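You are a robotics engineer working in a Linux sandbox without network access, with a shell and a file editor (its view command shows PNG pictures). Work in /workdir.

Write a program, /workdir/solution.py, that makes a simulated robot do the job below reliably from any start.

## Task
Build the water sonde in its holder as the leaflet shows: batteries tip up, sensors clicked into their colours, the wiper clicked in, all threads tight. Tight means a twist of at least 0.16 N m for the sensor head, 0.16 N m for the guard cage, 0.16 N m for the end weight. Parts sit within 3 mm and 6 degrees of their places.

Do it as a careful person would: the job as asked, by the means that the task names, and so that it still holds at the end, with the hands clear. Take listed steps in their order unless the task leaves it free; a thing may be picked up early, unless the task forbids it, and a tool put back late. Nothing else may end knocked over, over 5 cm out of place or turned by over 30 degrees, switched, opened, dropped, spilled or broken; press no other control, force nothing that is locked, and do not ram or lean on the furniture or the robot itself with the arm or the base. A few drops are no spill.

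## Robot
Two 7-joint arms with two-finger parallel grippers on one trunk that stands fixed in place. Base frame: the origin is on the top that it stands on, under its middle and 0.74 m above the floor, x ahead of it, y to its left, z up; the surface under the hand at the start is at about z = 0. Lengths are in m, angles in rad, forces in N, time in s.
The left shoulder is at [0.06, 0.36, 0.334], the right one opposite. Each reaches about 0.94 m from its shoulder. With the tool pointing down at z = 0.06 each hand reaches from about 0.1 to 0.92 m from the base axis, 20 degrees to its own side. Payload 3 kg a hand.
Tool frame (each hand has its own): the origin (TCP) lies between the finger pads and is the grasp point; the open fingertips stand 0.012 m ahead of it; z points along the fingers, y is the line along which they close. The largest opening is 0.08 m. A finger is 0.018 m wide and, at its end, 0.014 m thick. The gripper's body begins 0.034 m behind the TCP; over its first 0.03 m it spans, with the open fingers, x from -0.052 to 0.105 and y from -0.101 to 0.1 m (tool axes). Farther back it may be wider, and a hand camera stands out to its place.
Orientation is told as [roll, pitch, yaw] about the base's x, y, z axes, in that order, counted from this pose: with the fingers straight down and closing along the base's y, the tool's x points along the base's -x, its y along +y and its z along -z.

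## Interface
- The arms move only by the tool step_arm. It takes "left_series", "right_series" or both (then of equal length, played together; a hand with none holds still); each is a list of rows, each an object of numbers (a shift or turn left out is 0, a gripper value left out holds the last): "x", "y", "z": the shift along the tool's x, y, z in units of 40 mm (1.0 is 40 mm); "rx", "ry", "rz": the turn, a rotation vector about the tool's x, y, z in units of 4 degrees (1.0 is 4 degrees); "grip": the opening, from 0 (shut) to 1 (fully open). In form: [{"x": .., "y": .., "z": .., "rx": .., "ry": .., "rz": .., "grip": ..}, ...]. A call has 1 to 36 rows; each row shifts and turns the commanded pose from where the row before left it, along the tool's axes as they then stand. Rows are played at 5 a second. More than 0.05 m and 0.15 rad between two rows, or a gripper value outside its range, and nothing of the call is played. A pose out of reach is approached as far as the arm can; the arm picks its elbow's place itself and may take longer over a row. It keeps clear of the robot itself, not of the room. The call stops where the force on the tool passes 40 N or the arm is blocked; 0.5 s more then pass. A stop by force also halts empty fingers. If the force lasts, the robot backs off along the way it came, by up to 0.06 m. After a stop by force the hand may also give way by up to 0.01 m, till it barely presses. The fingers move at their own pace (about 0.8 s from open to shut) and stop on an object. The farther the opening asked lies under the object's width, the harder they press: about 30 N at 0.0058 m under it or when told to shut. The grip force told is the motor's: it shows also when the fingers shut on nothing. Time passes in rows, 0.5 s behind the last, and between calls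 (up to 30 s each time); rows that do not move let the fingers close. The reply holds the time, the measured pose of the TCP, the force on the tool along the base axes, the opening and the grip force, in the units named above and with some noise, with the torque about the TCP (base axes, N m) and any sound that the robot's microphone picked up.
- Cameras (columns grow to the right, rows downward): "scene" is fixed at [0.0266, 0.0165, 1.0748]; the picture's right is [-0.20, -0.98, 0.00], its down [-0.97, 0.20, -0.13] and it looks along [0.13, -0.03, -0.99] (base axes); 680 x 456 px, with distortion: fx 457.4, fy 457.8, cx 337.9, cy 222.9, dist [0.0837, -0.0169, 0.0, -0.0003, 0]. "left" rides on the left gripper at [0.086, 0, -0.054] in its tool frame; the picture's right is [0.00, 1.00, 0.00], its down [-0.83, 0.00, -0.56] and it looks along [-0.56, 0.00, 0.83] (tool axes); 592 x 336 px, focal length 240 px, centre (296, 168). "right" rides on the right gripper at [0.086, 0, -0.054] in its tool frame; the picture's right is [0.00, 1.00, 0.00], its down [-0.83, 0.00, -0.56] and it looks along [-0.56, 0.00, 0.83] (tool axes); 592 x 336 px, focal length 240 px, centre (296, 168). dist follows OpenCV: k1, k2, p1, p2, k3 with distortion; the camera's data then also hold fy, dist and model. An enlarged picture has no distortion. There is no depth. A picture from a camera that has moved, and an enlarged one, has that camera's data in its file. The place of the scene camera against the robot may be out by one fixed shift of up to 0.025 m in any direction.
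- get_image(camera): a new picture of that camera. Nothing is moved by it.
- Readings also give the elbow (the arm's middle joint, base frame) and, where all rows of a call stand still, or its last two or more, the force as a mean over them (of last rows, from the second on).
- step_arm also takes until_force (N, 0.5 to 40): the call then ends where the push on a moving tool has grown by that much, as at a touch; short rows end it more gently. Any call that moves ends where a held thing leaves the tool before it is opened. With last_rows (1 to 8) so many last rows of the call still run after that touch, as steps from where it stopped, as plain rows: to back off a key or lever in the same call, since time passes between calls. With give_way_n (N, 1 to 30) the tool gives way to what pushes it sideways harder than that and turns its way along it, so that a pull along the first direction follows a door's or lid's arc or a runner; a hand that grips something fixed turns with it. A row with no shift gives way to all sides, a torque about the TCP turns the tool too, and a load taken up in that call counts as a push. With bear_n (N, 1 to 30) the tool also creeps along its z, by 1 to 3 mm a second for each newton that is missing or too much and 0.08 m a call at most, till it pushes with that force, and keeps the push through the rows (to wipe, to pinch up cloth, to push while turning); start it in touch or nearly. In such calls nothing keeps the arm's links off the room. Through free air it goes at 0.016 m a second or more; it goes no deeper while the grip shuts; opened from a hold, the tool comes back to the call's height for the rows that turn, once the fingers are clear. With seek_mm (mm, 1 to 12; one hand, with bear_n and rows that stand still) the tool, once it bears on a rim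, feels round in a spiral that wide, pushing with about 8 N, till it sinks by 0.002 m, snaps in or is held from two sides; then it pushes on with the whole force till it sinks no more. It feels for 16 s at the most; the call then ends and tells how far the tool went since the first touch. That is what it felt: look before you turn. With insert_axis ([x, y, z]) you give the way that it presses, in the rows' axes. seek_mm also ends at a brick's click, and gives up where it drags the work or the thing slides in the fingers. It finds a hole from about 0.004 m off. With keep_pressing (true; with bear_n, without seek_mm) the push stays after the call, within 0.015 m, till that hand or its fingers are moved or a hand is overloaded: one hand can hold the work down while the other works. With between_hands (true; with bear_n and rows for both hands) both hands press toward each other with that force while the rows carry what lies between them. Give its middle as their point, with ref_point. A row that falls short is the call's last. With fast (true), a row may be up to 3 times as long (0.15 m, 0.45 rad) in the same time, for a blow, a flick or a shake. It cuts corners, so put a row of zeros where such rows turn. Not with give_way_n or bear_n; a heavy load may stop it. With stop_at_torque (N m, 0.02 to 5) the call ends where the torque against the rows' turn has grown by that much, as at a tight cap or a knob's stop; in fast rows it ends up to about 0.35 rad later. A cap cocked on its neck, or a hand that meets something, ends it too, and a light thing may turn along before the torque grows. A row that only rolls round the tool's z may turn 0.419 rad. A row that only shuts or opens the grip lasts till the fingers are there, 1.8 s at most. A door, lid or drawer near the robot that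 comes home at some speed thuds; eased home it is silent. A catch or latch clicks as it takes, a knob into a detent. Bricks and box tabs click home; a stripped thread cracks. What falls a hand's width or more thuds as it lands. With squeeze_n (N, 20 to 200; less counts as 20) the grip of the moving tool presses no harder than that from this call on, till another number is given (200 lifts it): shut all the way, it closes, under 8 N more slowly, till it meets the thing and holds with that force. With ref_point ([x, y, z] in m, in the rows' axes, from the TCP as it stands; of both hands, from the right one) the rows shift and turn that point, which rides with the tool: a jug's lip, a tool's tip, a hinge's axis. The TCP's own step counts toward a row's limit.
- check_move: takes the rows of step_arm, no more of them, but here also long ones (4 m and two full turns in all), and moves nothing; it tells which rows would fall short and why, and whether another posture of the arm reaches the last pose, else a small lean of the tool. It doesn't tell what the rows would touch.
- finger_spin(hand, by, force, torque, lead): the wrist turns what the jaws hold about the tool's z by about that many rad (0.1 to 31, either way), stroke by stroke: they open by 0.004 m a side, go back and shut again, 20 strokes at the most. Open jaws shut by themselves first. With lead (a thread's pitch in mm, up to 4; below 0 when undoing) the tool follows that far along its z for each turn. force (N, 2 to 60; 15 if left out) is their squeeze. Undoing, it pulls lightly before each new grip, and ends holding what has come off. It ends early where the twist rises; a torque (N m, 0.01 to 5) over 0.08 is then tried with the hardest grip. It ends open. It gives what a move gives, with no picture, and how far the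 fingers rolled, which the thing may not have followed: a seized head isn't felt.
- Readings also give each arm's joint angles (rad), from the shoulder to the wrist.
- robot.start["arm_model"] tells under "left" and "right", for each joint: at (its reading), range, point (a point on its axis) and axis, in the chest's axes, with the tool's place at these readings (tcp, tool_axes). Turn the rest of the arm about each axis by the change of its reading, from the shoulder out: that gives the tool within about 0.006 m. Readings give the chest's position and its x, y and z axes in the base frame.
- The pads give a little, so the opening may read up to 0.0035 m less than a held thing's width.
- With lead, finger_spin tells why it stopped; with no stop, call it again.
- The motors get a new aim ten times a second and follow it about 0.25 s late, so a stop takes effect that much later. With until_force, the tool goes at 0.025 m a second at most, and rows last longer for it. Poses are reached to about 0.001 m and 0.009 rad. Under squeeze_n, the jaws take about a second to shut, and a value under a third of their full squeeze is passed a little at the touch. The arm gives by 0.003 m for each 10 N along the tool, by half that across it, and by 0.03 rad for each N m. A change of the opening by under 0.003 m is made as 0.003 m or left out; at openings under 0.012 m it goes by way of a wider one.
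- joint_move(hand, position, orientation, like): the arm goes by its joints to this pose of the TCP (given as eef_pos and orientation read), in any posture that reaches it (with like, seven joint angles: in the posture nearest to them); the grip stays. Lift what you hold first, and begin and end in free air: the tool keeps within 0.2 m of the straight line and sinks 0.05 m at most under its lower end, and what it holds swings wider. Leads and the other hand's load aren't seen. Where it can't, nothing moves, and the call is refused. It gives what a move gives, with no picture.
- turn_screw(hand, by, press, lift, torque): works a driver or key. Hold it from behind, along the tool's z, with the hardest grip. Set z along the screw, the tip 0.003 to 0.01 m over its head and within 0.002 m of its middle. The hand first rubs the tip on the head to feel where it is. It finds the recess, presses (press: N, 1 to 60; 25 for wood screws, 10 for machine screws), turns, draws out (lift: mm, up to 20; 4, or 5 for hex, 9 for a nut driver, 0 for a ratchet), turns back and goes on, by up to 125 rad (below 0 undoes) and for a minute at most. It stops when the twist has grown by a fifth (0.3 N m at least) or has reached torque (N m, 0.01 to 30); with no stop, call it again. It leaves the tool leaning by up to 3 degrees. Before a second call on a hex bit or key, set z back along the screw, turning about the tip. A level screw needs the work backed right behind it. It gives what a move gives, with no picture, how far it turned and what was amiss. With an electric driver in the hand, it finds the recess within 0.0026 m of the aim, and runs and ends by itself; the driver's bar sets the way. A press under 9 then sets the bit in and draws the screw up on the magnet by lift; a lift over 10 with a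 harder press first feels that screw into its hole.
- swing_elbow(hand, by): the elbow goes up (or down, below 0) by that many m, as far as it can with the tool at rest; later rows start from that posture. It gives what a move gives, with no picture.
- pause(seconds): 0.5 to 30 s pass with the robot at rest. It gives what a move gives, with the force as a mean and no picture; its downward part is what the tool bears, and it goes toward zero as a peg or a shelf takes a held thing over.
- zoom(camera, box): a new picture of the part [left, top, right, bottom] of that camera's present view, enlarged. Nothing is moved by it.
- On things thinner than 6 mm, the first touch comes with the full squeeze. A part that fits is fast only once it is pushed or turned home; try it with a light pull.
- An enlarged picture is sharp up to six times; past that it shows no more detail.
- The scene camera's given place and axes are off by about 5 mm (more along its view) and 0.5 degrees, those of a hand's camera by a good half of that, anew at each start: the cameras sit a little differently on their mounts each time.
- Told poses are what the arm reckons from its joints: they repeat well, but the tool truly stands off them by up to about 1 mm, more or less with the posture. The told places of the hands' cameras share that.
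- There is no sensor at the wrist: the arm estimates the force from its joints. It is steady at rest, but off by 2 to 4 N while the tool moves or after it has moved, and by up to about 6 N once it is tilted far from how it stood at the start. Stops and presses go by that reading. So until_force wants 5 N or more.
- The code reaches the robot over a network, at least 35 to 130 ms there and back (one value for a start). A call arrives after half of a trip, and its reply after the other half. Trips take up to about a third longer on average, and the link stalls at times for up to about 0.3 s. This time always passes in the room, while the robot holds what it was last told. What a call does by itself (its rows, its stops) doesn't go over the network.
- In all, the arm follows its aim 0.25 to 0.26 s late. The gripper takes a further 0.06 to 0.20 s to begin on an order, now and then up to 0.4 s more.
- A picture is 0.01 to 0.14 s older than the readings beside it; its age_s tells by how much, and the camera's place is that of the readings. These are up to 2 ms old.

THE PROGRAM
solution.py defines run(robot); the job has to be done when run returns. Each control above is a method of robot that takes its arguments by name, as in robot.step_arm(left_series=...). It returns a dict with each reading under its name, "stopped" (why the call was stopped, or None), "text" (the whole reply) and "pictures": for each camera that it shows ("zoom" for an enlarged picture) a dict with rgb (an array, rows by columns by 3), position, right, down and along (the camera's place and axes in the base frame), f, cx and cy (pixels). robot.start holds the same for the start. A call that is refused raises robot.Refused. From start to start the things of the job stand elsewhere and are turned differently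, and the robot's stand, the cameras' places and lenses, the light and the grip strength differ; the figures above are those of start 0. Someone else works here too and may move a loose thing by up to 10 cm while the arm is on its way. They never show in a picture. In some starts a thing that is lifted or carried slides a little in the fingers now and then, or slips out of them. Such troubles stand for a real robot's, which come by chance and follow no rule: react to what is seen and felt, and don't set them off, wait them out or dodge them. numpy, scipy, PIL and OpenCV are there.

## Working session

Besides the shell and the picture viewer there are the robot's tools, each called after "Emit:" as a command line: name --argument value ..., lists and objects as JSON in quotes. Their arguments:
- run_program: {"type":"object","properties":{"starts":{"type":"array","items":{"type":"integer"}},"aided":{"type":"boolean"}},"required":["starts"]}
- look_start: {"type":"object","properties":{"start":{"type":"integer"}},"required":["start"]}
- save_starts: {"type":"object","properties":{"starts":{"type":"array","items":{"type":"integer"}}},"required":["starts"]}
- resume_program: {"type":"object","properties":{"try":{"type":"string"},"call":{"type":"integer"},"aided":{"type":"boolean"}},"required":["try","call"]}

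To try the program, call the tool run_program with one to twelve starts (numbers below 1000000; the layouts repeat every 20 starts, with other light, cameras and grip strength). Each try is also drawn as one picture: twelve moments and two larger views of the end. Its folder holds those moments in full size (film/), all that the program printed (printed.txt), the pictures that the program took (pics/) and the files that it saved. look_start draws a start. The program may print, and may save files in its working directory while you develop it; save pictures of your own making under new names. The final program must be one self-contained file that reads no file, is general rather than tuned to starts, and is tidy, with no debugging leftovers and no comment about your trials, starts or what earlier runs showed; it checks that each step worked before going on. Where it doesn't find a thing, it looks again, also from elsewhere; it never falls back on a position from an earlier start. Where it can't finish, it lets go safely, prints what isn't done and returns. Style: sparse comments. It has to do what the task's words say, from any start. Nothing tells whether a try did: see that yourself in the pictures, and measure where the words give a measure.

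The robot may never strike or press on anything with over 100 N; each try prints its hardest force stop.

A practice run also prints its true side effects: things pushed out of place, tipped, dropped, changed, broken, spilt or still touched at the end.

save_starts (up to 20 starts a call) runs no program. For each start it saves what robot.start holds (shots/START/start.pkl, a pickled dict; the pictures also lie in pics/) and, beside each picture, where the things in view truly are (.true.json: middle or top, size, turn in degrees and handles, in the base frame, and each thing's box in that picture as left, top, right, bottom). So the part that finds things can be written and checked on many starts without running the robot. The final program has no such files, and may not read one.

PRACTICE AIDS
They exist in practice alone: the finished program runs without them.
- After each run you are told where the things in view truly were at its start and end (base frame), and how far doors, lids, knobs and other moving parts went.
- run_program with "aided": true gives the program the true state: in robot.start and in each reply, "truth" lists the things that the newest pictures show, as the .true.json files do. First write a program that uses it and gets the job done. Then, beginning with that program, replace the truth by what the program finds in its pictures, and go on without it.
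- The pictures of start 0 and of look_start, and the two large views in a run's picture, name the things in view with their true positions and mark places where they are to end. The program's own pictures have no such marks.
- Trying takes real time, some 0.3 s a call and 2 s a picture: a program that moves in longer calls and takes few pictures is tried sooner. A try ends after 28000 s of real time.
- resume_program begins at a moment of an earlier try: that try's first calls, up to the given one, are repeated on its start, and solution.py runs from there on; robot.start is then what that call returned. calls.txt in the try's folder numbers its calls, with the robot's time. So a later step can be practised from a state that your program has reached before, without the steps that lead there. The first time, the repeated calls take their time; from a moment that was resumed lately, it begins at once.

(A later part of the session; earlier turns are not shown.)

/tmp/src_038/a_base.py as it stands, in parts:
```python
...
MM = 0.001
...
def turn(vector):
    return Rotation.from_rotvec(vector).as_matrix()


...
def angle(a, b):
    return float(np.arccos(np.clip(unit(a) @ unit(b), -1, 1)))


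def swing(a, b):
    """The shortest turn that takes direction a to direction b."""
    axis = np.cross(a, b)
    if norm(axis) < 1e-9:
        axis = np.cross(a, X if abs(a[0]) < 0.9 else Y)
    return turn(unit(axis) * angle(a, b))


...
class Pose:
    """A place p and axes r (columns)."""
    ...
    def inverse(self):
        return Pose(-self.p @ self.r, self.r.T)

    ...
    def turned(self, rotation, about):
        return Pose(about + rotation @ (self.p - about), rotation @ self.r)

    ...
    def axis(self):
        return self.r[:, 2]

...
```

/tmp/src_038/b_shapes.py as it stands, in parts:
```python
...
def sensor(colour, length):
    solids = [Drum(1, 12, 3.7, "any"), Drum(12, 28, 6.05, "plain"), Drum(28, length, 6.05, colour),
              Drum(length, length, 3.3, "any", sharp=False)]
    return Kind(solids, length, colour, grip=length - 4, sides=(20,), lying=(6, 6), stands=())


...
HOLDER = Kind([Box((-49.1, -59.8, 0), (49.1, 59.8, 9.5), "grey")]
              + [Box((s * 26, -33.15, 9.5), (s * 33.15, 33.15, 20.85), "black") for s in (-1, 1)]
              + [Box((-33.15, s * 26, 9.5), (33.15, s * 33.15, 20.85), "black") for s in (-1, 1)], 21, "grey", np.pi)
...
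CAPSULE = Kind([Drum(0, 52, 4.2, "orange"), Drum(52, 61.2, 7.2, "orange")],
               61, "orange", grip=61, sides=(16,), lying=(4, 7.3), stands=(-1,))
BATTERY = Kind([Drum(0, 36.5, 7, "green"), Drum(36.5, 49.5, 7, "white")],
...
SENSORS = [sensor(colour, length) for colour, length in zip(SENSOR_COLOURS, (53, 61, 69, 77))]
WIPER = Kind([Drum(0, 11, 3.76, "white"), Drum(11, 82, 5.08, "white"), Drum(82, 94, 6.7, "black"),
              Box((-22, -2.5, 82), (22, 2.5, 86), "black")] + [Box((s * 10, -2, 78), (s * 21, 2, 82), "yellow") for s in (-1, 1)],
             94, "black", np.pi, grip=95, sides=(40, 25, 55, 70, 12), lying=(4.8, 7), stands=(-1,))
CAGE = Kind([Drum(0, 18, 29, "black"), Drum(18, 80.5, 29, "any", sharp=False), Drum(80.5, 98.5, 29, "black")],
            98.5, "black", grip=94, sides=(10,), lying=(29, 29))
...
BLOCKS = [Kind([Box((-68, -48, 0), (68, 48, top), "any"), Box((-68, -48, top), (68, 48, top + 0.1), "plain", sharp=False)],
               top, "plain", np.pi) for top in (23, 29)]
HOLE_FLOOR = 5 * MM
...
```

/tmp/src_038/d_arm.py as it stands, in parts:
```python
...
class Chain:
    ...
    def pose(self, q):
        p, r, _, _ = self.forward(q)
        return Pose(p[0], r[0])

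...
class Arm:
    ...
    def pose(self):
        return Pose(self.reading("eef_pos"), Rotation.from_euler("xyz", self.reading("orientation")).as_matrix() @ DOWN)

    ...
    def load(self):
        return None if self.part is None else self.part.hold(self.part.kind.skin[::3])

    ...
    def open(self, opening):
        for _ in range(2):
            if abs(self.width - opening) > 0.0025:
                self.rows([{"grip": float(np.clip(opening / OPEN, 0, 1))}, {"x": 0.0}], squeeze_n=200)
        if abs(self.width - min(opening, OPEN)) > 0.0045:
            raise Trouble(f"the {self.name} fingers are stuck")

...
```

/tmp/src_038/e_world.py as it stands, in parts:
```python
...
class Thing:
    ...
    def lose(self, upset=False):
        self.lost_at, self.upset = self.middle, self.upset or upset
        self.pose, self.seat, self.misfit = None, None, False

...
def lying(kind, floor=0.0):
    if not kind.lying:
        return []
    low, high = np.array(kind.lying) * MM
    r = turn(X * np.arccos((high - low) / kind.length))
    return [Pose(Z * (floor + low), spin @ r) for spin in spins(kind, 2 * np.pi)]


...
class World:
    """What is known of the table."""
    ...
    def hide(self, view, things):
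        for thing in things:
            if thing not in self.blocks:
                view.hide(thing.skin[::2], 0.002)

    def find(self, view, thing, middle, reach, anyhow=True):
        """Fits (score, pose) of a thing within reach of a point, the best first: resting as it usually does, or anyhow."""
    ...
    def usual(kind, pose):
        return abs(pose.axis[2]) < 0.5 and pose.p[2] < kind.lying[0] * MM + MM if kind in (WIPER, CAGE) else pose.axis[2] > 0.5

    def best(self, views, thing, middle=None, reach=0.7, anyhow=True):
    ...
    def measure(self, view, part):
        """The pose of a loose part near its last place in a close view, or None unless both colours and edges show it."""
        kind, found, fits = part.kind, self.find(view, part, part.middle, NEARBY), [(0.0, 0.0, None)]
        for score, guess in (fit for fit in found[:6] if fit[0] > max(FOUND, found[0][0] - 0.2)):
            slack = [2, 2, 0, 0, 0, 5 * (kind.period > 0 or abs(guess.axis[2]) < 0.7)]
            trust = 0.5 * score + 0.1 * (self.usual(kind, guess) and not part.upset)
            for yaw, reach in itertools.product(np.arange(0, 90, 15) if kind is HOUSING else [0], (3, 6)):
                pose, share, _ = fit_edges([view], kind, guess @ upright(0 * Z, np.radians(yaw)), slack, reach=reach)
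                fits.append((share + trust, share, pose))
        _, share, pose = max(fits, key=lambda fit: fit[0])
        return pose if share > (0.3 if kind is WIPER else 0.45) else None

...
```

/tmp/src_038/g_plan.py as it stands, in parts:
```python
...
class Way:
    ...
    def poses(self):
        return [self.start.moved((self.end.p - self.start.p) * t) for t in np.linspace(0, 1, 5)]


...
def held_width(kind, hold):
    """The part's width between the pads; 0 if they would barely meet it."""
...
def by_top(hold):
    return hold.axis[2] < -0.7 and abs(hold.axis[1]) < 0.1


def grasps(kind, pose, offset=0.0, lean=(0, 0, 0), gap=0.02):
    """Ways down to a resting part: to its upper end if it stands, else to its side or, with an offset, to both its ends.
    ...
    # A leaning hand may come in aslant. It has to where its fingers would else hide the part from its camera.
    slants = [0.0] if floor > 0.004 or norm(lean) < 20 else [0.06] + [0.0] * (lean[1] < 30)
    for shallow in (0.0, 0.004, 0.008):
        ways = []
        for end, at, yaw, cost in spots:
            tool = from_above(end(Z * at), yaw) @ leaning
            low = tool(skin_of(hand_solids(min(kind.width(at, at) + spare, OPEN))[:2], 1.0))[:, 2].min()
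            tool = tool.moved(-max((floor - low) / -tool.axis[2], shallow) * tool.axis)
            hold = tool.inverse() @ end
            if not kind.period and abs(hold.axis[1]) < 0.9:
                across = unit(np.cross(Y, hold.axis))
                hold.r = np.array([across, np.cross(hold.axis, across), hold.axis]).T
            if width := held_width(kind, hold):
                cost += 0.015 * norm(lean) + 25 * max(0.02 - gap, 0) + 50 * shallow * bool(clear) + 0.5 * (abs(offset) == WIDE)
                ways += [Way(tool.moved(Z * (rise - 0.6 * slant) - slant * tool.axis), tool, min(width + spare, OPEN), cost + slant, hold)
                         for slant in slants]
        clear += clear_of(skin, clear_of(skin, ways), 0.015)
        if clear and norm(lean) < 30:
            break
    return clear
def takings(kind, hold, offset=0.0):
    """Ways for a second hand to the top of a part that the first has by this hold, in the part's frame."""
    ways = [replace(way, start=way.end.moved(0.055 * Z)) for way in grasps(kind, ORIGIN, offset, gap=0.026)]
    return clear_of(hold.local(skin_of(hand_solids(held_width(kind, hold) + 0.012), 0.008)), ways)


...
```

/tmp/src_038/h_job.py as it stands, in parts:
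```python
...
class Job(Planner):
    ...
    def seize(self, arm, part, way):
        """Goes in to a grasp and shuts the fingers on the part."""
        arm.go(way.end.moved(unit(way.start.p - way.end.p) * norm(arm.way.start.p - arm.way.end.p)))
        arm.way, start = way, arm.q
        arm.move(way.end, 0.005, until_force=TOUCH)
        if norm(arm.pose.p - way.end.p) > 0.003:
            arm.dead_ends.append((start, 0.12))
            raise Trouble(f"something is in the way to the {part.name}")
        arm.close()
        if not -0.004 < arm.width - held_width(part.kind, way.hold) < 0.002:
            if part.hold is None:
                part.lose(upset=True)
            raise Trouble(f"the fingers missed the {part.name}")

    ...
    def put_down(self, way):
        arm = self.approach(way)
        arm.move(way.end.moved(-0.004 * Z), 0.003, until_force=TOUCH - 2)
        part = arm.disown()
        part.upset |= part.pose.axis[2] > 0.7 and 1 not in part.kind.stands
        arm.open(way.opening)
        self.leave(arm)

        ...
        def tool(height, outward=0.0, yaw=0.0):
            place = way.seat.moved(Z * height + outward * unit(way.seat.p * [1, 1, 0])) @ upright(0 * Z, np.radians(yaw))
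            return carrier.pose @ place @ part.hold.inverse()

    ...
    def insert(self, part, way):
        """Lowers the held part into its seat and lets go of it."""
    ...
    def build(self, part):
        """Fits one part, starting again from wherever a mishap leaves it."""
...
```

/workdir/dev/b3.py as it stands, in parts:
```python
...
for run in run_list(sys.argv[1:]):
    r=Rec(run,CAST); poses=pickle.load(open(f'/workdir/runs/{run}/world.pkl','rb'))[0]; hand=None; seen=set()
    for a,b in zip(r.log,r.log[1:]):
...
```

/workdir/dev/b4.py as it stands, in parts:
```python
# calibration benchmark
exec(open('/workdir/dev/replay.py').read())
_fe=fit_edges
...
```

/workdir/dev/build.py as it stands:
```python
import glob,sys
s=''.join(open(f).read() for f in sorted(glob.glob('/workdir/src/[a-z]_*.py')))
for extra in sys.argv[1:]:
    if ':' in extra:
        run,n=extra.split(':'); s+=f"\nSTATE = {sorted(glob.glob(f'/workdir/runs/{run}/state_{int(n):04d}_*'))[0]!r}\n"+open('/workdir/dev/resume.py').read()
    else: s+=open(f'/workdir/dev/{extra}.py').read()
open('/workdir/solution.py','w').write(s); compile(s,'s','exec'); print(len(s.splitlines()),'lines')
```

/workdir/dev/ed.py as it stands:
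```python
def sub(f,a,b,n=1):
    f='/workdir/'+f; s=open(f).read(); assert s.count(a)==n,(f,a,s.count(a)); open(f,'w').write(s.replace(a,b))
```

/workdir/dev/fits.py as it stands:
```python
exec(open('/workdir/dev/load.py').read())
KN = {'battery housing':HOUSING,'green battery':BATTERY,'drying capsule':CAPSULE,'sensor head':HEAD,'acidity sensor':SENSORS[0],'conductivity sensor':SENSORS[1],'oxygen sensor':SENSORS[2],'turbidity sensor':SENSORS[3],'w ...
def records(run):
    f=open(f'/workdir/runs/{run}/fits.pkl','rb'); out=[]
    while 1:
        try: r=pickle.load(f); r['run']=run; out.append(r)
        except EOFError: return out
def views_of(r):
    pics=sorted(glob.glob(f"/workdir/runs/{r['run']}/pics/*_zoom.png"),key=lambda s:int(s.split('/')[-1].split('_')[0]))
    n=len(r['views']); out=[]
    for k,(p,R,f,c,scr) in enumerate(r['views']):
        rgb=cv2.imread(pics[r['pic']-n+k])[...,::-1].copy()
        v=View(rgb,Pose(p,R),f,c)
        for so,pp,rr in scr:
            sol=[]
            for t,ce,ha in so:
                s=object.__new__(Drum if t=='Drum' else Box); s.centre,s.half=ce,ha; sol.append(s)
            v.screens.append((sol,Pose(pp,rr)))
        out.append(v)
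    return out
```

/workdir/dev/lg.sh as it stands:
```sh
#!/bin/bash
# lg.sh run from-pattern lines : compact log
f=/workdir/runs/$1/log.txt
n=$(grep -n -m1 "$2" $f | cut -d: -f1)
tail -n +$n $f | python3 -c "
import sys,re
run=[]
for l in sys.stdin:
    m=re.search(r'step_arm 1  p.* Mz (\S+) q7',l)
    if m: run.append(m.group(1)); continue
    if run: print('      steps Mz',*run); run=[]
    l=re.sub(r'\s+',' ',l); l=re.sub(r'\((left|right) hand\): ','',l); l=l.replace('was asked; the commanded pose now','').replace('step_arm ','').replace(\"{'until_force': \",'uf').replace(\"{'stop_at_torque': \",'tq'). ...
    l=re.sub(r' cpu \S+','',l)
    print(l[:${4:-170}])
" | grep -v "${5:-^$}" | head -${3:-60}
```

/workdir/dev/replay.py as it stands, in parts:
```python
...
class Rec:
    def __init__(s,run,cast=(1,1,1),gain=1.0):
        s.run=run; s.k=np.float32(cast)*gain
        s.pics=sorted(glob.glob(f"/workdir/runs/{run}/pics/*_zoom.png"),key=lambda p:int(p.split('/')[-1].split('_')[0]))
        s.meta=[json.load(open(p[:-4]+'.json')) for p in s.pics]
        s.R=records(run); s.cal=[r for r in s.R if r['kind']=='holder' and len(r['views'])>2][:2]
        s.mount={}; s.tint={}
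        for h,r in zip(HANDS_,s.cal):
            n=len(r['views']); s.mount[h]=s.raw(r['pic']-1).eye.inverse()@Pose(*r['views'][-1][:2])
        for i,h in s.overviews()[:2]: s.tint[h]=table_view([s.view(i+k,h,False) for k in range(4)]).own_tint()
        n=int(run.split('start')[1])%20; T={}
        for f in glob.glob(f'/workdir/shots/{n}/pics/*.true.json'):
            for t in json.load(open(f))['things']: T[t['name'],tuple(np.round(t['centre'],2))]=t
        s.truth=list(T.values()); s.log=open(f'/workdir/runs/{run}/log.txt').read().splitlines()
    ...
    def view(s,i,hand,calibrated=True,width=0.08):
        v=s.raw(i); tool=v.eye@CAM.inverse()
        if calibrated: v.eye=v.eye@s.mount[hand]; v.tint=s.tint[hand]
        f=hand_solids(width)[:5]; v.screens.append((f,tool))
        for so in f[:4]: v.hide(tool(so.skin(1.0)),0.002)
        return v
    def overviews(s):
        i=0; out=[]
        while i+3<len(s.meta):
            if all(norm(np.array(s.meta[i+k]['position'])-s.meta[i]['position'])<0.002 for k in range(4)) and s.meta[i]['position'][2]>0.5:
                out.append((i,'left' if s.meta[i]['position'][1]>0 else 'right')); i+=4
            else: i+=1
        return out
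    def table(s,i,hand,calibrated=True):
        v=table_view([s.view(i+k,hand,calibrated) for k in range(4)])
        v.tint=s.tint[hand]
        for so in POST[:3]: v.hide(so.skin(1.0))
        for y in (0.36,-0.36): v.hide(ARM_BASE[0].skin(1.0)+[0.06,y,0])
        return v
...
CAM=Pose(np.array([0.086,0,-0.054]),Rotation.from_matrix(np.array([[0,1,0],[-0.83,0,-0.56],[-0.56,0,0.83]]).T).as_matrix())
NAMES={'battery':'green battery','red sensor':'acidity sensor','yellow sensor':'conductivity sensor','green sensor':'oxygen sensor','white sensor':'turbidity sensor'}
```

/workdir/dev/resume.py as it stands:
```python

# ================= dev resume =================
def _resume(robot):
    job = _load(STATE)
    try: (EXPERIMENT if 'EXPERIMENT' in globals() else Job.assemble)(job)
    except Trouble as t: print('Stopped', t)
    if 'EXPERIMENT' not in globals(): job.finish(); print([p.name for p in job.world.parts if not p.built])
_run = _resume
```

```bash
cd /workdir && python3 - <<'E'
import sys; sys.path.insert(0,'dev')
from ed import sub
sub('src/h_job.py','''        if not -0.004 < arm.width - held_width(part.kind, way.hold) < 0.002:
''','''        only_moved = not (by_top(way.hold) or takings(part.kind, way.hold))
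        if not -0.004 < arm.width - held_width(part.kind, way.hold) < (0.012 if only_moved else 0.002):
''')
sub('src/h_job.py','part.pose.axis[2] > 0.7 and 1 not in part.kind.stands','part.pose.axis[2] > 0.7 and not self.world.usual(part.kind, part.pose)')
sub('src/b_shapes.py','lying=(6, 6), stands=())','lying=(6, 6))')
sub('src/b_shapes.py','lying=(4, 7.3), stands=(-1,))','lying=(4, 7.3), stands=(1, -1))')
sub('src/b_shapes.py','lying=(4.8, 7), stands=(-1,))','lying=(4.8, 7))')
sub('src/e_world.py','''        return abs(pose.axis[2]) < 0.5 and pose.p[2] < kind.lying[0] * MM + MM if kind in (WIPER, CAGE) else pose.axis[2] > 0.5
''','''        if kind in (WIPER, CAGE):
            return abs(pose.axis[2]) < 0.5 and pose.p[2] < (kind.lying[0] + 1) * MM
        return pose.axis[2] > 0.5 and (pose.p[2] > HOLE_FLOOR / 2) == (kind is CAPSULE or kind in SENSORS)
''')
sub('src/e_world.py','''            slack = [2, 2, 0, 0, 0, 5 * (kind.period > 0 or abs(guess.axis[2]) < 0.7)]
''','''            lean = 4 * (part.upset and guess.axis[2] > 0.7 and guess.p[2] > HOLE_FLOOR / 2)
            slack = [2, 2, 0, lean, lean, 5 * (kind.period > 0 or abs(guess.axis[2]) < 0.7)]
''')
sub('src/g_plan.py','''            hold = tool.inverse() @ end
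''','''            hold = tool.inverse() @ end
            if stands:
                hold = hold.turned(swing(hold.axis, hold.axis * [1, 0, 1]), 0 * Z)
''')
E
cat > dev/t10.py <<'E'
exec(open('/workdir/dev/replay.py').read())
for run in ('038_start302','038_start307'):
    r=Rec(run); poses=pickle.load(open(f'/workdir/runs/{run}/world.pkl','rb'))[0]
    def world():
        w=World()
        for t,(p,L,nm) in zip(w.things,poses):
            if nm=='block' and p: t.pose=Pose(*p); t.kind=BLOCKS[int(L>0.025)]
        return w
    for rec in r.R:
        if rec['kind']!='turbidity sensor' or 'tool' in rec or rec['pic']<68 or not rec['truth']: continue
        T=[x for x in rec['truth'] if x['name']=='turbidity sensor']
        if not T: continue
        w=world(); part=w.sensors[3]; part.upset=True; part.pose=Pose(np.array(T[0]['centre'])-Z*0.0385+[0.003,0.002,0])
        hand='left' if (run,rec['pic']) not in [('038_start302',87),('038_start302',89),('038_start302',158)] else 'right'
        v=r.view(rec['pic']-1,hand,width=0.035); got=w.measure(v,part)
        print(run,rec['pic'],None if got is None else (np.round((got(part.kind.middle)-T[0]['centre'])*1e3,1),round(np.degrees(angle(got.axis,Z)),1),np.round(got.axis,2)),T[0]['tilt'])
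    for i,h in r.overviews():
        if i<68: continue
        w=world(); part=w.sensors[3]; part.upset=True; v=r.table(i,h)
        w.hide(v,[Thing('x',HOLDER,pose=Pose(*poses[1][0])),Thing('x',CAGE,pose=Pose(poses[1][0][0]+Z*0.08))])
        f=w.find(v,part,v.eye.p,0.7); print(' overview',i,h,[(round(s,2),np.round(p(part.kind.middle)*1e3).tolist(),round(p.axis[2])) for s,p in f[:3] if p])
E
python3 dev/t10.py
```

```text
038_start302 68 (array([-0.9,  0.4, -0.5]), np.float64(0.4), array([ 0., -0.,  1.])) 0
038_start302 70 None 0
038_start302 87 None 0
038_start302 89 None 0
038_start302 122 (array([-0.4,  0.4, -0.5]), np.float64(0.0), array([0., 0., 1.])) 0
038_start302 124 (array([-0.2,  0.6, -0.5]), np.float64(0.0), array([0., 0., 1.])) 0
038_start302 125 (array([-0.5,  0.4, -0.5]), np.float64(0.0), array([0., 0., 1.])) 0
038_start302 158 None 0
038_start302 187 None 0
038_start302 189 None 0
 overview 70 left [(np.float64(0.76), [349.0, 402.0, 29.0], 0), (np.float64(0.75), [348.0, 389.0, 29.0], 0), (np.float64(0.74), [312.0, -167.0, 35.0], 0)]
 overview 74 right [(np.float64(0.82), [313.0, -142.0, 38.0], 1), (np.float64(0.71), [321.0, -203.0, 35.0], 0), (np.float64(0.69), [280.0, -351.0, 6.0], 0)]
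 overview 78 left [(np.float64(0.69), [349.0, 373.0, 29.0], 0), (np.float64(0.68), [346.0, 346.0, 29.0], 0), (np.float64(0.65), [580.0, 346.0, 6.0], 0)]
 overview 82 right [(np.float64(0.73), [342.0, 396.0, 29.0], 0), (np.float64(0.69), [304.0, -136.0, 38.0], 1), (np.float64(0.69), [340.0, 371.0, 29.0], 0)]
 overview 89 left [(np.float64(0.75), [348.0, 402.0, 29.0], 0), (np.float64(0.74), [312.0, -168.0, 35.0], 0), (np.float64(0.72), [345.0, 377.0, 29.0], 0)]
 overview 93 right [(np.float64(0.83), [312.0, -142.0, 38.0], 1), (np.float64(0.7), [319.0, -214.0, 35.0], 0), (np.float64(0.69), [272.0, -301.0, 35.0], 0)]
 overview 97 left [(np.float64(0.79), [348.0, 382.0, 29.0], 0), (np.float64(0.7), [348.0, 372.0, 29.0], 0), (np.float64(0.69), [345.0, 348.0, 29.0], 0)]
 overview 101 right [(np.float64(0.72), [342.0, 396.0, 29.0], 0), (np.float64(0.71), [303.0, -137.0, 38.0], 1), (np.float64(0.68), [339.0, 370.0, 29.0], 0)]
 overview 105 left [(np.float64(0.72), [348.0, 391.0, 29.0], 0), (np.float64(0.71), [345.0, 371.0, 29.0], 0), (np.float64(0.7), [263.0, 384.0, 29.0], 0)]
 overview 109 right [(np.float64(0.77), [310.0, -138.0, 38.0], 1), (np.float64(0.7), [308.0, -117.0, 6.0], 0), (np.float64(0.66), [308.0, -113.0, 6.0], 0)]
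 overview 113 left [(np.float64(0.76), [347.0, 388.0, 29.0], 0), (np.float64(0.72), [346.0, 384.0, 29.0], 0), (np.float64(0.69), [349.0, 393.0, 29.0], 0)]
 overview 117 right [(np.float64(0.84), [310.0, -132.0, 38.0], 1), (np.float64(0.72), [320.0, -194.0, 35.0], 0), (np.float64(0.68), [292.0, -340.0, 6.0], 0)]
 overview 125 left [(np.float64(0.75), [349.0, 402.0, 29.0], 0), (np.float64(0.75), [347.0, 389.0, 29.0], 0), (np.float64(0.71), [310.0, -167.0, 35.0], 0)]
 overview 129 right [(np.float64(0.79), [313.0, -142.0, 38.0], 1), (np.float64(0.72), [277.0, -351.0, 6.0], 0), (np.float64(0.72), [321.0, -203.0, 35.0], 0)]
 overview 133 left [(np.float64(0.76), [348.0, 381.0, 29.0], 0), (np.float64(0.7), [344.0, 346.0, 29.0], 0), (np.float64(0.69), [346.0, 367.0, 29.0], 0)]
 overview 137 right [(np.float64(0.73), [342.0, 396.0, 29.0], 0), (np.float64(0.69), [340.0, 370.0, 29.0], 0), (np.float64(0.69), [304.0, -137.0, 38.0], 1)]
 overview 141 left [(np.float64(0.76), [347.0, 391.0, 29.0], 0), (np.float64(0.72), [347.0, 390.0, 29.0], 0), (np.float64(0.69), [345.0, 377.0, 29.0], 0)]
 overview 145 right [(np.float64(0.81), [310.0, -138.0, 38.0], 1), (np.float64(0.73), [308.0, -118.0, 6.0], 0), (np.float64(0.68), [310.0, -132.0, 38.0], 1)]
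 overview 149 left [(np.float64(0.75), [347.0, 388.0, 29.0], 0), (np.float64(0.71), [346.0, 383.0, 29.0], 0), (np.float64(0.69), [349.0, 391.0, 29.0], 0)]
 overview 153 right [(np.float64(0.85), [309.0, -131.0, 38.0], 1), (np.float64(0.71), [283.0, -340.0, 6.0], 0), (np.float64(0.7), [319.0, -194.0, 35.0], 0)]
 overview 158 right [(np.float64(0.82), [314.0, -140.0, 38.0], 1), (np.float64(0.71), [322.0, -202.0, 35.0], 0), (np.float64(0.7), [290.0, -350.0, 6.0], 0)]
 overview 162 left [(np.float64(0.69), [348.0, 373.0, 29.0], 0), (np.float64(0.68), [346.0, 357.0, 29.0], 0), (np.float64(0.66), [349.0, 383.0, 29.0], 0)]
 overview 166 right [(np.float64(0.75), [342.0, 396.0, 29.0], 0), (np.float64(0.69), [336.0, 394.0, 29.0], 0), (np.float64(0.69), [304.0, -136.0, 38.0], 1)]
 overview 170 left [(np.float64(0.76), [348.0, 391.0, 29.0], 0), (np.float64(0.72), [348.0, 392.0, 29.0], 0), (np.float64(0.69), [264.0, 389.0, 29.0], 0)]
 overview 174 right [(np.float64(0.83), [310.0, -138.0, 38.0], 1), (np.float64(0.71), [308.0, -116.0, 6.0], 0), (np.float64(0.67), [271.0, -352.0, 6.0], 0)]
 overview 178 left [(np.float64(0.75), [347.0, 388.0, 29.0], 0), (np.float64(0.71), [346.0, 383.0, 29.0], 0), (np.float64(0.68), [339.0, 320.0, 29.0], 0)]
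 overview 182 right [(np.float64(0.83), [310.0, -131.0, 38.0], 1), (np.float64(0.73), [320.0, -194.0, 35.0], 0), (np.float64(0.69), [283.0, -340.0, 6.0], 0)]
038_start307 68 (array([ 0.5, -0.4, -0.5]), np.float64(8.3), array([0. , 0.1, 1. ])) 9
038_start307 85 (array([ 0.3, -0.6, -0.5]), np.float64(8.2), array([0.1, 0.1, 1. ])) 9
038_start307 87 (array([ 0.6, -0.3, -0.5]), np.float64(8.4), array([0.1, 0.1, 1. ])) 9
038_start307 120 (array([ 0.4, -0.2, -0.5]), np.float64(8.3), array([0. , 0.1, 1. ])) 9
038_start307 122 (array([ 0.7,  2.1, -0.5]), np.float64(4.4), array([0. , 0.1, 1. ])) 9
038_start307 123 (array([ 0.1, -0.3, -0.5]), np.float64(8.4), array([0.1, 0.1, 1. ])) 9
038_start307 156 (array([ 0.4, -0.3, -0.5]), np.float64(8.4), array([0. , 0.1, 1. ])) 9
038_start307 157 (array([ 0.2, -0.8, -0.5]), np.float64(8.4), array([0.1, 0.1, 1. ])) 9
038_start307 158 (array([ 0.2, -0.6, -0.5]), np.float64(6.3), array([0. , 0.1, 1. ])) 9
 overview 68 left [(np.float64(0.74), [353.0, -137.0, 44.0], 1), (np.float64(0.74), [363.0, -161.0, 35.0], 0), (np.float64(0.73), [534.0, 306.0, 29.0], 0)]
 overview 72 right [(np.float64(0.87), [349.0, -135.0, 44.0], 1), (np.float64(0.87), [349.0, -139.0, 44.0], 1), (np.float64(0.74), [358.0, -150.0, 35.0], 0)]
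 overview 76 left [(np.float64(0.74), [365.0, -141.0, 35.0], 0), (np.float64(0.72), [366.0, -165.0, 35.0], 0), (np.float64(0.72), [535.0, 297.0, 29.0], 0)]
 overview 80 right [(np.float64(0.77), [358.0, -132.0, 44.0], 1), (np.float64(0.76), [369.0, -142.0, 35.0], 0), (np.float64(0.74), [371.0, -155.0, 35.0], 0)]
 overview 87 left [(np.float64(0.74), [533.0, 302.0, 29.0], 0), (np.float64(0.73), [363.0, -163.0, 35.0], 0), (np.float64(0.72), [363.0, -177.0, 35.0], 0)]
 overview 91 right [(np.float64(0.87), [350.0, -134.0, 44.0], 1), (np.float64(0.84), [348.0, -140.0, 44.0], 1), (np.float64(0.73), [359.0, -148.0, 35.0], 0)]
 overview 95 left [(np.float64(0.75), [367.0, -162.0, 35.0], 0), (np.float64(0.74), [365.0, -141.0, 35.0], 0), (np.float64(0.71), [536.0, 299.0, 29.0], 0)]
 overview 99 right [(np.float64(0.79), [361.0, -132.0, 44.0], 1), (np.float64(0.77), [369.0, -142.0, 35.0], 0), (np.float64(0.76), [369.0, -160.0, 35.0], 0)]
 overview 103 left [(np.float64(0.75), [533.0, 303.0, 29.0], 0), (np.float64(0.73), [455.0, 331.0, 29.0], 0), (np.float64(0.73), [538.0, 324.0, 29.0], 0)]
 overview 107 right [(np.float64(0.87), [347.0, -138.0, 44.0], 1), (np.float64(0.86), [347.0, -133.0, 44.0], 1), (np.float64(0.85), [347.0, -129.0, 35.0], 0)]
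 overview 111 left [(np.float64(0.7), [539.0, 316.0, 29.0], 0), (np.float64(0.7), [540.0, 320.0, 29.0], 0), (np.float64(0.69), [530.0, 278.0, 29.0], 0)]
 overview 115 right [(np.float64(0.78), [356.0, -141.0, 44.0], 1), (np.float64(0.77), [354.0, -135.0, 44.0], 1), (np.float64(0.76), [368.0, -151.0, 35.0], 0)]
 overview 123 left [(np.float64(0.74), [363.0, -163.0, 35.0], 0), (np.float64(0.74), [452.0, 321.0, 29.0], 0), (np.float64(0.73), [533.0, 306.0, 29.0], 0)]
 overview 127 right [(np.float64(0.89), [349.0, -135.0, 44.0], 1), (np.float64(0.82), [349.0, -138.0, 44.0], 1), (np.float64(0.75), [358.0, -148.0, 35.0], 0)]
 overview 131 left [(np.float64(0.74), [354.0, -134.0, 44.0], 1), (np.float64(0.74), [367.0, -164.0, 35.0], 0), (np.float64(0.74), [456.0, 327.0, 29.0], 0)]
 overview 135 right [(np.float64(0.76), [368.0, -142.0, 35.0], 0), (np.float64(0.73), [370.0, -155.0, 35.0], 0), (np.float64(0.73), [541.0, 314.0, 29.0], 0)]
 overview 139 left [(np.float64(0.74), [454.0, 328.0, 29.0], 0), (np.float64(0.74), [532.0, 304.0, 29.0], 0), (np.float64(0.67), [457.0, 340.0, 29.0], 0)]
 overview 143 right [(np.float64(0.83), [348.0, -130.0, 44.0], 1), (np.float64(0.81), [347.0, -131.0, 35.0], 0), (np.float64(0.81), [347.0, -137.0, 44.0], 1)]
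 overview 147 left [(np.float64(0.8), [540.0, 321.0, 29.0], 0), (np.float64(0.73), [540.0, 321.0, 29.0], 0), (np.float64(0.67), [544.0, 332.0, 29.0], 0)]
 overview 151 right [(np.float64(0.81), [354.0, -138.0, 44.0], 1), (np.float64(0.75), [366.0, -149.0, 35.0], 0), (np.float64(0.73), [366.0, -159.0, 35.0], 0)]
```

```bash
cd /workdir && cat > dev/x_skew.py <<'E'

def EXPERIMENT(job):
    job.link.readings = job.link.robot.start
    for a in job.arms: a.aim = a.pose
    part = job.world.wiper
    part.lose(upset=True)
    job.build(part)
E
python3 dev/build.py hooks x_skew 038_start300:560; (timeout 560 python3 dev/b1.py '037_*' > /tmp/b1.txt 2>&1 &) ; timeout 550 python3 dev/b3.py '037_start20*' '037_start21[2-4]' 2>&1 | tail -25; cat /tmp/b1.txt
```

```text
2192 lines
037_start212 59 battery housing 0.80 [0.55, 0.55, 0.61, 0.7] 5.0
037_start212 62 drying capsule 0.92 [0.77, 0.77] 5.3
037_start212 65 battery 0.91 [0.84, 0.84] 5.4
037_start212 68 battery 0.95 [0.79, 0.79] 5.5
037_start212 71 battery 0.94 [0.83, 0.82] 4.8
037_start212 74 battery 0.94 [0.94, 0.94] 2.5
037_start212 77 sensor head 0.79 [0.65, 0.64] 5.0
037_start212 84 yellow sensor 0.93 [0.97, 0.96, 0.38, 0.37] 2.3
037_start212 93 wiper 0.81 [0.61, 0.61] 2.9
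037_start212 98 guard cage 0.86 [0.88, 0.88, 0.88, 0.87] 3.2
037_start214 67 wiper 0.78 [0.51, 0.54, 0.27, 0.51] 2.3
battery 24 score 0.81 0.94 share 0.79 0.88 err 5.5 0.7 cpu 0.1
battery housing 7 score 0.8 0.91 share 0.7 0.89 err 5.0 0.6 cpu 0.7
drying capsule 6 score 0.92 0.96 share 0.77 0.87 err 5.3 0.8 cpu 0.1
end weight 6 score 0.75 0.81 share 0.88 0.92 err 1.8 0.6 cpu 0.1
green sensor 6 score 0.88 0.93 share 0.82 0.88 err 2.1 1.1 cpu 0.2
guard cage 6 score 0.74 0.81 share 0.72 0.8 err 3.2 1.0 cpu 0.1
red sensor 6 score 0.93 0.95 share 0.89 0.91 err 2.0 0.7 cpu 0.1
sensor head 6 score 0.68 0.8 share 0.65 0.8 err 5.0 0.9 cpu 0.2
white sensor 6 score 0.88 0.94 share 0.91 0.94 err 2.0 0.9 cpu 0.3
wiper 7 score 0.72 0.77 share 0.52 0.61 err 2.9 1.2 cpu 0.2
yellow sensor 7 score 0.83 0.93 share 0.82 0.95 err 2.3 0.9 cpu 0.2
037 111 leaf 0.80 hold 0.93 | green sensor 0.67
```

Emit:
resume_program --try "038_start300" --call 573 --aided true

```text
start 300: the program ran to its end; ended at 1667 s after 409 calls; force stops 0; side effects: none; picture: runs/040_start300/film.png
truly, at the start (base frame, m): battery housing middle [0.11, 0.22, 0.037], turned -62.0 degrees; green battery middle [0.226, 0.195, 0.025], turned -17.0 degrees; green battery middle [0.426, -0.026, 0.025], turned -160.0 degrees; green battery middle [0.451, 0.222, 0.025], turned -110.0 degrees; green battery middle [0.374, 0.037, 0.025], turned -11.0 degrees; drying capsule middle [0.266, 0.25, 0.036], turned -89.0 degrees; sensor head middle [0.126, 0.12, 0.029], turned -100.0 degrees; acidity sensor middle [0.345, -0.163, 0.032], turned -118.0 degrees; conductivity sensor middle [0.374, -0.229, 0.036], turned -118.0 degrees; oxygen sensor middle [0.324, -0.203, 0.04], turned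 -118.0 degrees; turbidity sensor middle [0.394, -0.189, 0.044], turned -118.0 degrees; wiper middle [0.2, -0.373, 0.006], turned 138.0 degrees; guard cage middle [0.134, 0.018, 0.029], turned 8.0 degrees; end weight middle [0.357, 0.116, 0.01], turned -92.0 degrees; leaflet middle [0.584, -0.036, 0.133], turned -93.0 degrees; sample bottle middle [0.66, -0.42, 0.068], turned -107.0 degrees
truly, at the end (base frame, m): battery housing middle [0.28, 0.0, 0.045], turned -89.0 degrees; sensor head middle [0.28, 0.0, 0.099], turned -163.0 degrees; acidity sensor middle [0.264, -0.005, 0.144], turned -115.0 degrees; conductivity sensor middle [0.285, -0.016, 0.148], turned 32.0 degrees; oxygen sensor middle [0.296, 0.004, 0.152], turned -76.0 degrees; turbidity sensor middle [0.275, 0.016, 0.156], turned -68.0 degrees; wiper middle [0.164, -0.399, 0.006], turned 99.0 degrees; guard cage middle [0.127, 0.017, 0.029], turned 98.0 degrees; end weight middle [0.357, 0.116, 0.01], turned -92.0 degrees
Trying again: the fingers missed the wiper.
Trying again: the fingers missed the wiper.
Trying again: the fingers missed the wiper.
Trying again: no hand can get at the wiper.
Trying again: no hand can get at the wiper.
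Trying again: no hand can get at the wiper.
Trying again: the fingers missed the wiper.
Trying again: no hand can get at the wiper.
Trying again: no hand can get at the wiper.
Trying again: no hand can get at the wiper.
Stopped the wiper could not be fitted
```

```bash
cd /workdir && cat /tmp/b1.txt; grep -c . runs/040_start300/log.txt; grep "plan_pick\|TROUBLE" runs/040_start300/log.txt | cut -c1-200 | head; grep -n "fit .* holder" runs/037_start212/log.txt | cut -c1-120; grep -n "^\[.*fit 59" runs/037_start212/log.txt | cut -c1-160; python3 - <<'E'
exec(open('/workdir/dev/replay.py').read())
pose=Pose([0.163,-0.414,0.0048],turn(Z*np.radians(141))@turn(X*np.radians(88.7)))
for w in grasps(WIPER,pose,0.0,(0,45,-55),0.02): print(np.round(w.end.p*1e3),np.round(w.hold.p*1e3),held_width(WIPER,w.hold),by_top(w.hold),len(takings(WIPER,w.hold)))
E
```

```text
037 111 leaf 0.80 hold 0.93 | green sensor 0.67
037 201 leaf 0.73 hold 0.92 | battery none 0.33
037 205 leaf 0.84 hold 0.88
037 209 leaf 0.79 hold 0.91 | battery none 0.26 | wiper 0.62
037 212 leaf 0.84 hold 0.93
037 213 leaf 0.96 hold 0.92 | block 0.60
037 214 leaf 0.78 hold 0.93
037 216 leaf 0.84 hold 0.86 | battery none 0.00
037 217 leaf 0.84 hold 0.92 | guard cage 0.59 | battery none 0.00
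037 218 leaf 0.77 hold 0.94 | battery 0.65
037 220 leaf 0.96 hold 0.89 | sensor head 0.55 | guard cage none 0.49
037 231 leaf 0.82 hold 0.94
95
[568 991s]   plan_pick wiper right end [ 218.8 -359.9   16. ] yaw -4 cost 6.10 q [-0.  -0.   0.   2.8  0.   1.2  0. ](0.0, (0, 45, -55), 0.02) cpu 2.2
[575 1009s] !! TROUBLE in fetch : the fingers missed the wiper
[617 1063s]   plan_pick wiper right end [ 211.5 -372.5   16. ] yaw -24 cost 5.78 q [-0.3 -0.1  0.   2.8  0.1  1.1  0.1](0.0, (0, 45, -55), 0.02) cpu 2.0
[623 1099s] !! TROUBLE in fetch : the fingers missed the wiper
[628 1110s]   plan_pick wiper right end [ 208.2 -383.6   16. ] yaw -33 cost 5.94 q [-0.4 -0.1  0.   2.9  0.2  1.1  0.1](0.0, (0, 45, -55), 0.02) cpu 2.1
[634 1126s] !! TROUBLE in fetch : the fingers missed the wiper
[712 1222s]   plan_pick wiper right end [ 200.3 -387.3   16. ] yaw -39 cost 6.37 q [-0.5 -0.1  0.1  2.9  0.2  1.1  0.1](0.0, (0, 45, -55), 0.02) cpu 2.4
[715 1257s] !! TROUBLE in plan_pick : no hand can get at the wiper
[718 1266s]   plan_pick wiper right end [ 199.9 -388.5   16. ] yaw -38 cost 6.43 q [-0.5 -0.1  0.1  2.9  0.2  1.1  0.1](0.0, (0, 45, -55), 0.02) cpu 2.4
[721 1274s] !! TROUBLE in plan_pick : no hand can get at the wiper
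5:[36 42s]   fit 14 holder 0.43 moved [ 0.2 -0.8  0. ] 
11:[111 146s]   fit 44 holder 0.59 moved [-0.6  0.   0. ] 
13:[133 184s]   fit 50 holder 0.61 moved [-0.1 -0.3  0. ] 
40:[165 247s]   fit 60 holder 0.61 moved [-0.  -0.1  0. ] 
42:[168 250s]   fit 61 holder 0.61 moved [-0.3  0.1  0. ] 
38:[157 232s]   fit 59 battery housing 0.86 moved [-0.1  1.4  0. ] err [-0.8  0.7  0. ] tilt 0.0/0 yaw 79/78
[ 178. -382.   16.] [-29.   0. -13.] 0.01016 False 2
[ 189. -395.   16.] [17.  0. 33.] 0.01016 True 0
[ 217. -360.   16.] [48.  0. 64.] 0.01016 True 0
[ 197. -359.   16.] [-51.   0. -35.] 0.01016 False 2
[ 178. -382.   16.] [-29.   0. -13.] 0.01016 False 2
[ 189. -395.   16.] [17.  0. 33.] 0.01016 True 0
[ 217. -360.   16.] [48.  0. 64.] 0.01016 True 0
[ 197. -359.   16.] [-51.   0. -35.] 0.01016 False 2
[ 178. -382.   16.] [-29.   0. -13.] 0.01016 False 2
[ 189. -395.   16.] [17.  0. 33.] 0.01016 True 0
[ 217. -360.   16.] [48.  0. 64.] 0.01016 True 0
[ 197. -359.   16.] [-51.   0. -35.] 0.01016 False 2
```

```bash
cd /workdir && python3 - <<'E'
import sys; sys.path.insert(0,'dev')
from ed import sub
sub('src/g_plan.py','hold.axis[2] < -0.7 and','hold.axis[2] < -0.73 and')
E
python3 dev/build.py hooks x_skew 038_start300:560
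```

```text
2192 lines
```

Emit:
resume_program --try "038_start300" --call 573 --aided true

```text
start 300: the program ran to its end; ended at 1179 s after 105 calls; force stops 1, the hardest at 48 N; side effects: none; picture: runs/041_start300/film.png
truly, at the start (base frame, m): battery housing middle [0.11, 0.22, 0.037], turned -62.0 degrees; green battery middle [0.226, 0.195, 0.025], turned -17.0 degrees; green battery middle [0.426, -0.026, 0.025], turned -160.0 degrees; green battery middle [0.451, 0.222, 0.025], turned -110.0 degrees; green battery middle [0.374, 0.037, 0.025], turned -11.0 degrees; drying capsule middle [0.266, 0.25, 0.036], turned -89.0 degrees; sensor head middle [0.126, 0.12, 0.029], turned -100.0 degrees; acidity sensor middle [0.345, -0.163, 0.032], turned -118.0 degrees; conductivity sensor middle [0.374, -0.229, 0.036], turned -118.0 degrees; oxygen sensor middle [0.324, -0.203, 0.04], turned -118.0 degrees; turbidity sensor middle [0.394, -0.189, 0.044], turned -118.0 degrees; wiper middle [0.2, -0.373, 0.006], turned 138.0 degrees; guard cage middle [0.134, 0.018, 0.029], turned 8.0 degrees; end weight middle [0.357, 0.116, 0.01], turned -92.0 degrees; leaflet middle [0.584, -0.036, 0.133], turned -93.0 degrees; sample bottle middle [0.66, -0.42, 0.068], turned -107.0 degrees
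truly, at the end (base frame, m): battery housing middle [0.28, 0.0, 0.045], turned -90.0 degrees; sensor head middle [0.28, 0.0, 0.099], turned -163.0 degrees; acidity sensor middle [0.265, -0.005, 0.144], turned -115.0 degrees; conductivity sensor middle [0.285, -0.016, 0.148], turned 31.0 degrees; oxygen sensor middle [0.296, 0.004, 0.152], turned -76.0 degrees; turbidity sensor middle [0.276, 0.015, 0.156], turned -68.0 degrees; wiper middle [0.28, 0.0, 0.164], turned 14.0 degrees; guard cage middle [0.127, 0.017, 0.029], turned 98.0 degrees; sensor block middle [0.349, -0.216, 0.015], turned -118.0 degrees; leaflet middle [0.584, -0.036, 0.133], turned -93.0 degrees; cell block middle [0.265, 0.295, 0.012], turned -89.0 degrees
Trying again: the wiper left the right hand.
```

```bash
cd /workdir && dev/lg.sh 041_start300 "plan_pick" 50 200
```

```text
[568 992s] plan_pick wiper right end [ 218.8 -359.9 16. ] yaw -4 cost 6.10 q [-0. -0. 0. 2.8 0. 1.2 0. ](0.0, (0, 45, -55), 0.02) 
[572 1002s] best wiper 1.00 [ 162.7 -413.8 4.8] up 0 
[572 1002s] fit 2 wiper 0.66 moved [-2.4 -0.3 0. ] err [-0.7 0.7 -0.1] tilt 88.7/88 yaw 141/142 
[576 1011s] r 9 p [ 218.2 -360.1 22. ] F [ 1.1 -3. 2.9] Mz -0.04 q7 0.021 w 0.0165 g 30.7 row 2 the force on the tool passed its limit a 
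[576 1011s] plan_pick wiper right end [ 405.6 -437.3 13.2] yaw -49 cost 1.05 q [-0.2 -0. -0. 2.9 -0. 0.3 0.6](0.0, (0, 0, 0), 0.02) 
[576 1011s] put_down 
[580 1022s] r 33 uf6} p [ 432.6 -468.6 27.2] F [-0.4 -2.4 7.4] Mz -0.12 q7 0.209 w 0.0 g 23.7 row 31 TOUCH  
[580 1022s] !! TROUBLE in put_down : the wiper left the right hand 
[582 1026s] find_on_thread wiper 
[582 1026s] search wiper 
[582 1026s] survey 
[622 1078s] best block 0.94 [ 348. -215. 0.] up 1 
[622 1078s] best block 0.93 [265.8 296.2 0. ] up 1 
[622 1078s] best guard cage 0.66 [175.7 23.9 29. ] up 0 
[622 1078s] best end weight 0.89 [366.7 116. 0. ] up 1 
[622 1078s] best wiper 0.78 [ 363.5 -430.7 4.8] up 0 
[622 1078s] plan_pick wiper right end [ 397.7 -451.5 13.2] yaw -31 cost 1.16 q [-0.3 -0.1 -0. 2.9 -0. 0.3 0.3](0.0, (0, 0, 0), 0.02) 
[625 1107s] best wiper 1.00 [ 357.6 -432.9 4.8] up 0 
[625 1107s] fit 19 wiper 0.49 moved [-5.6 -1.5 0. ] err [ 0.1 -0.7 -0.1] tilt 88.7/88 yaw 60/60 
[629 1117s] hand_over right wiper 
[629 1117s] plan_handover right wiper left end [421.2 251. 209.8] yaw -34 cost 0.60 q [-0.3 0. 0.2 2.4 0.6 1.5 -1. ] giver [ 1.2 0.4 -0.2 2.2 -0.1 -0.1 0.2] 
[638 1131s] held 21 wiper 0.39 0.51 15 hold [40.7 -0.4 7.6] d [ 0.7 -0.4 -0.8] deg [-10.9 1.1 -0.7] err [ 0.1 -1.6 0.3] tilt 52.8/52 yaw 153/152 
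[651 1156s] held 22 wiper 0.27 0.27 0 hold [ 0. -0. 94.4] d [ 0. -0. -0.6] deg [0. 0. 0.] err [-0.8 1.4 0.6] tilt 0.1/1 yaw 17/16 
[651 1156s] fit 22 sensor head 0.58 moved [0.7 0.5 0. ] err [0.6 0. 0.4] tilt 0.0/0 yaw -164/-163 
[654 1160s] held 23 wiper 0.44 0.44 0 hold [-0. -0. 94.1] d [-0. -0. -0.9] deg [0. 0. 0.] err [-0.3 1.1 1. ] tilt 0.1/1 yaw 16/16 
[654 1160s] fit 23 sensor head 0.71 moved [ 0.1 -0. 0. ] err [ 0.7 -0. 0.4] tilt 0.0/0 yaw -164/-163 
[657 1164s] l 8 uf8} p [280.9 -0.5 213.4] F [-0.1 -1.3 0.7] Mz 0.1 q7 -1.845 w 0.0127 g 30.9 row 8 TOUCH  l 
[663 1175s] l 16 uf8} p [281.1 -0.8 224.7] F [ 0. -0.3 1.4] Mz 0.22 q7 -1.847 w 0.0 g 23.8 row 14 TOUCH  
[664 1178s] l 12 uf28} p [281.5 -2.2 223.5] F [-3.3 2.6 27.6] Mz 0.21 q7 -1.848 w 0.0 g 24.2 snap 
[665 1179s] touch_top wiper high 0.2 
[665 1179s] END 
```

```bash
cd /workdir && python3 dev/build.py hooks x_drop
```

```text
2208 lines
```

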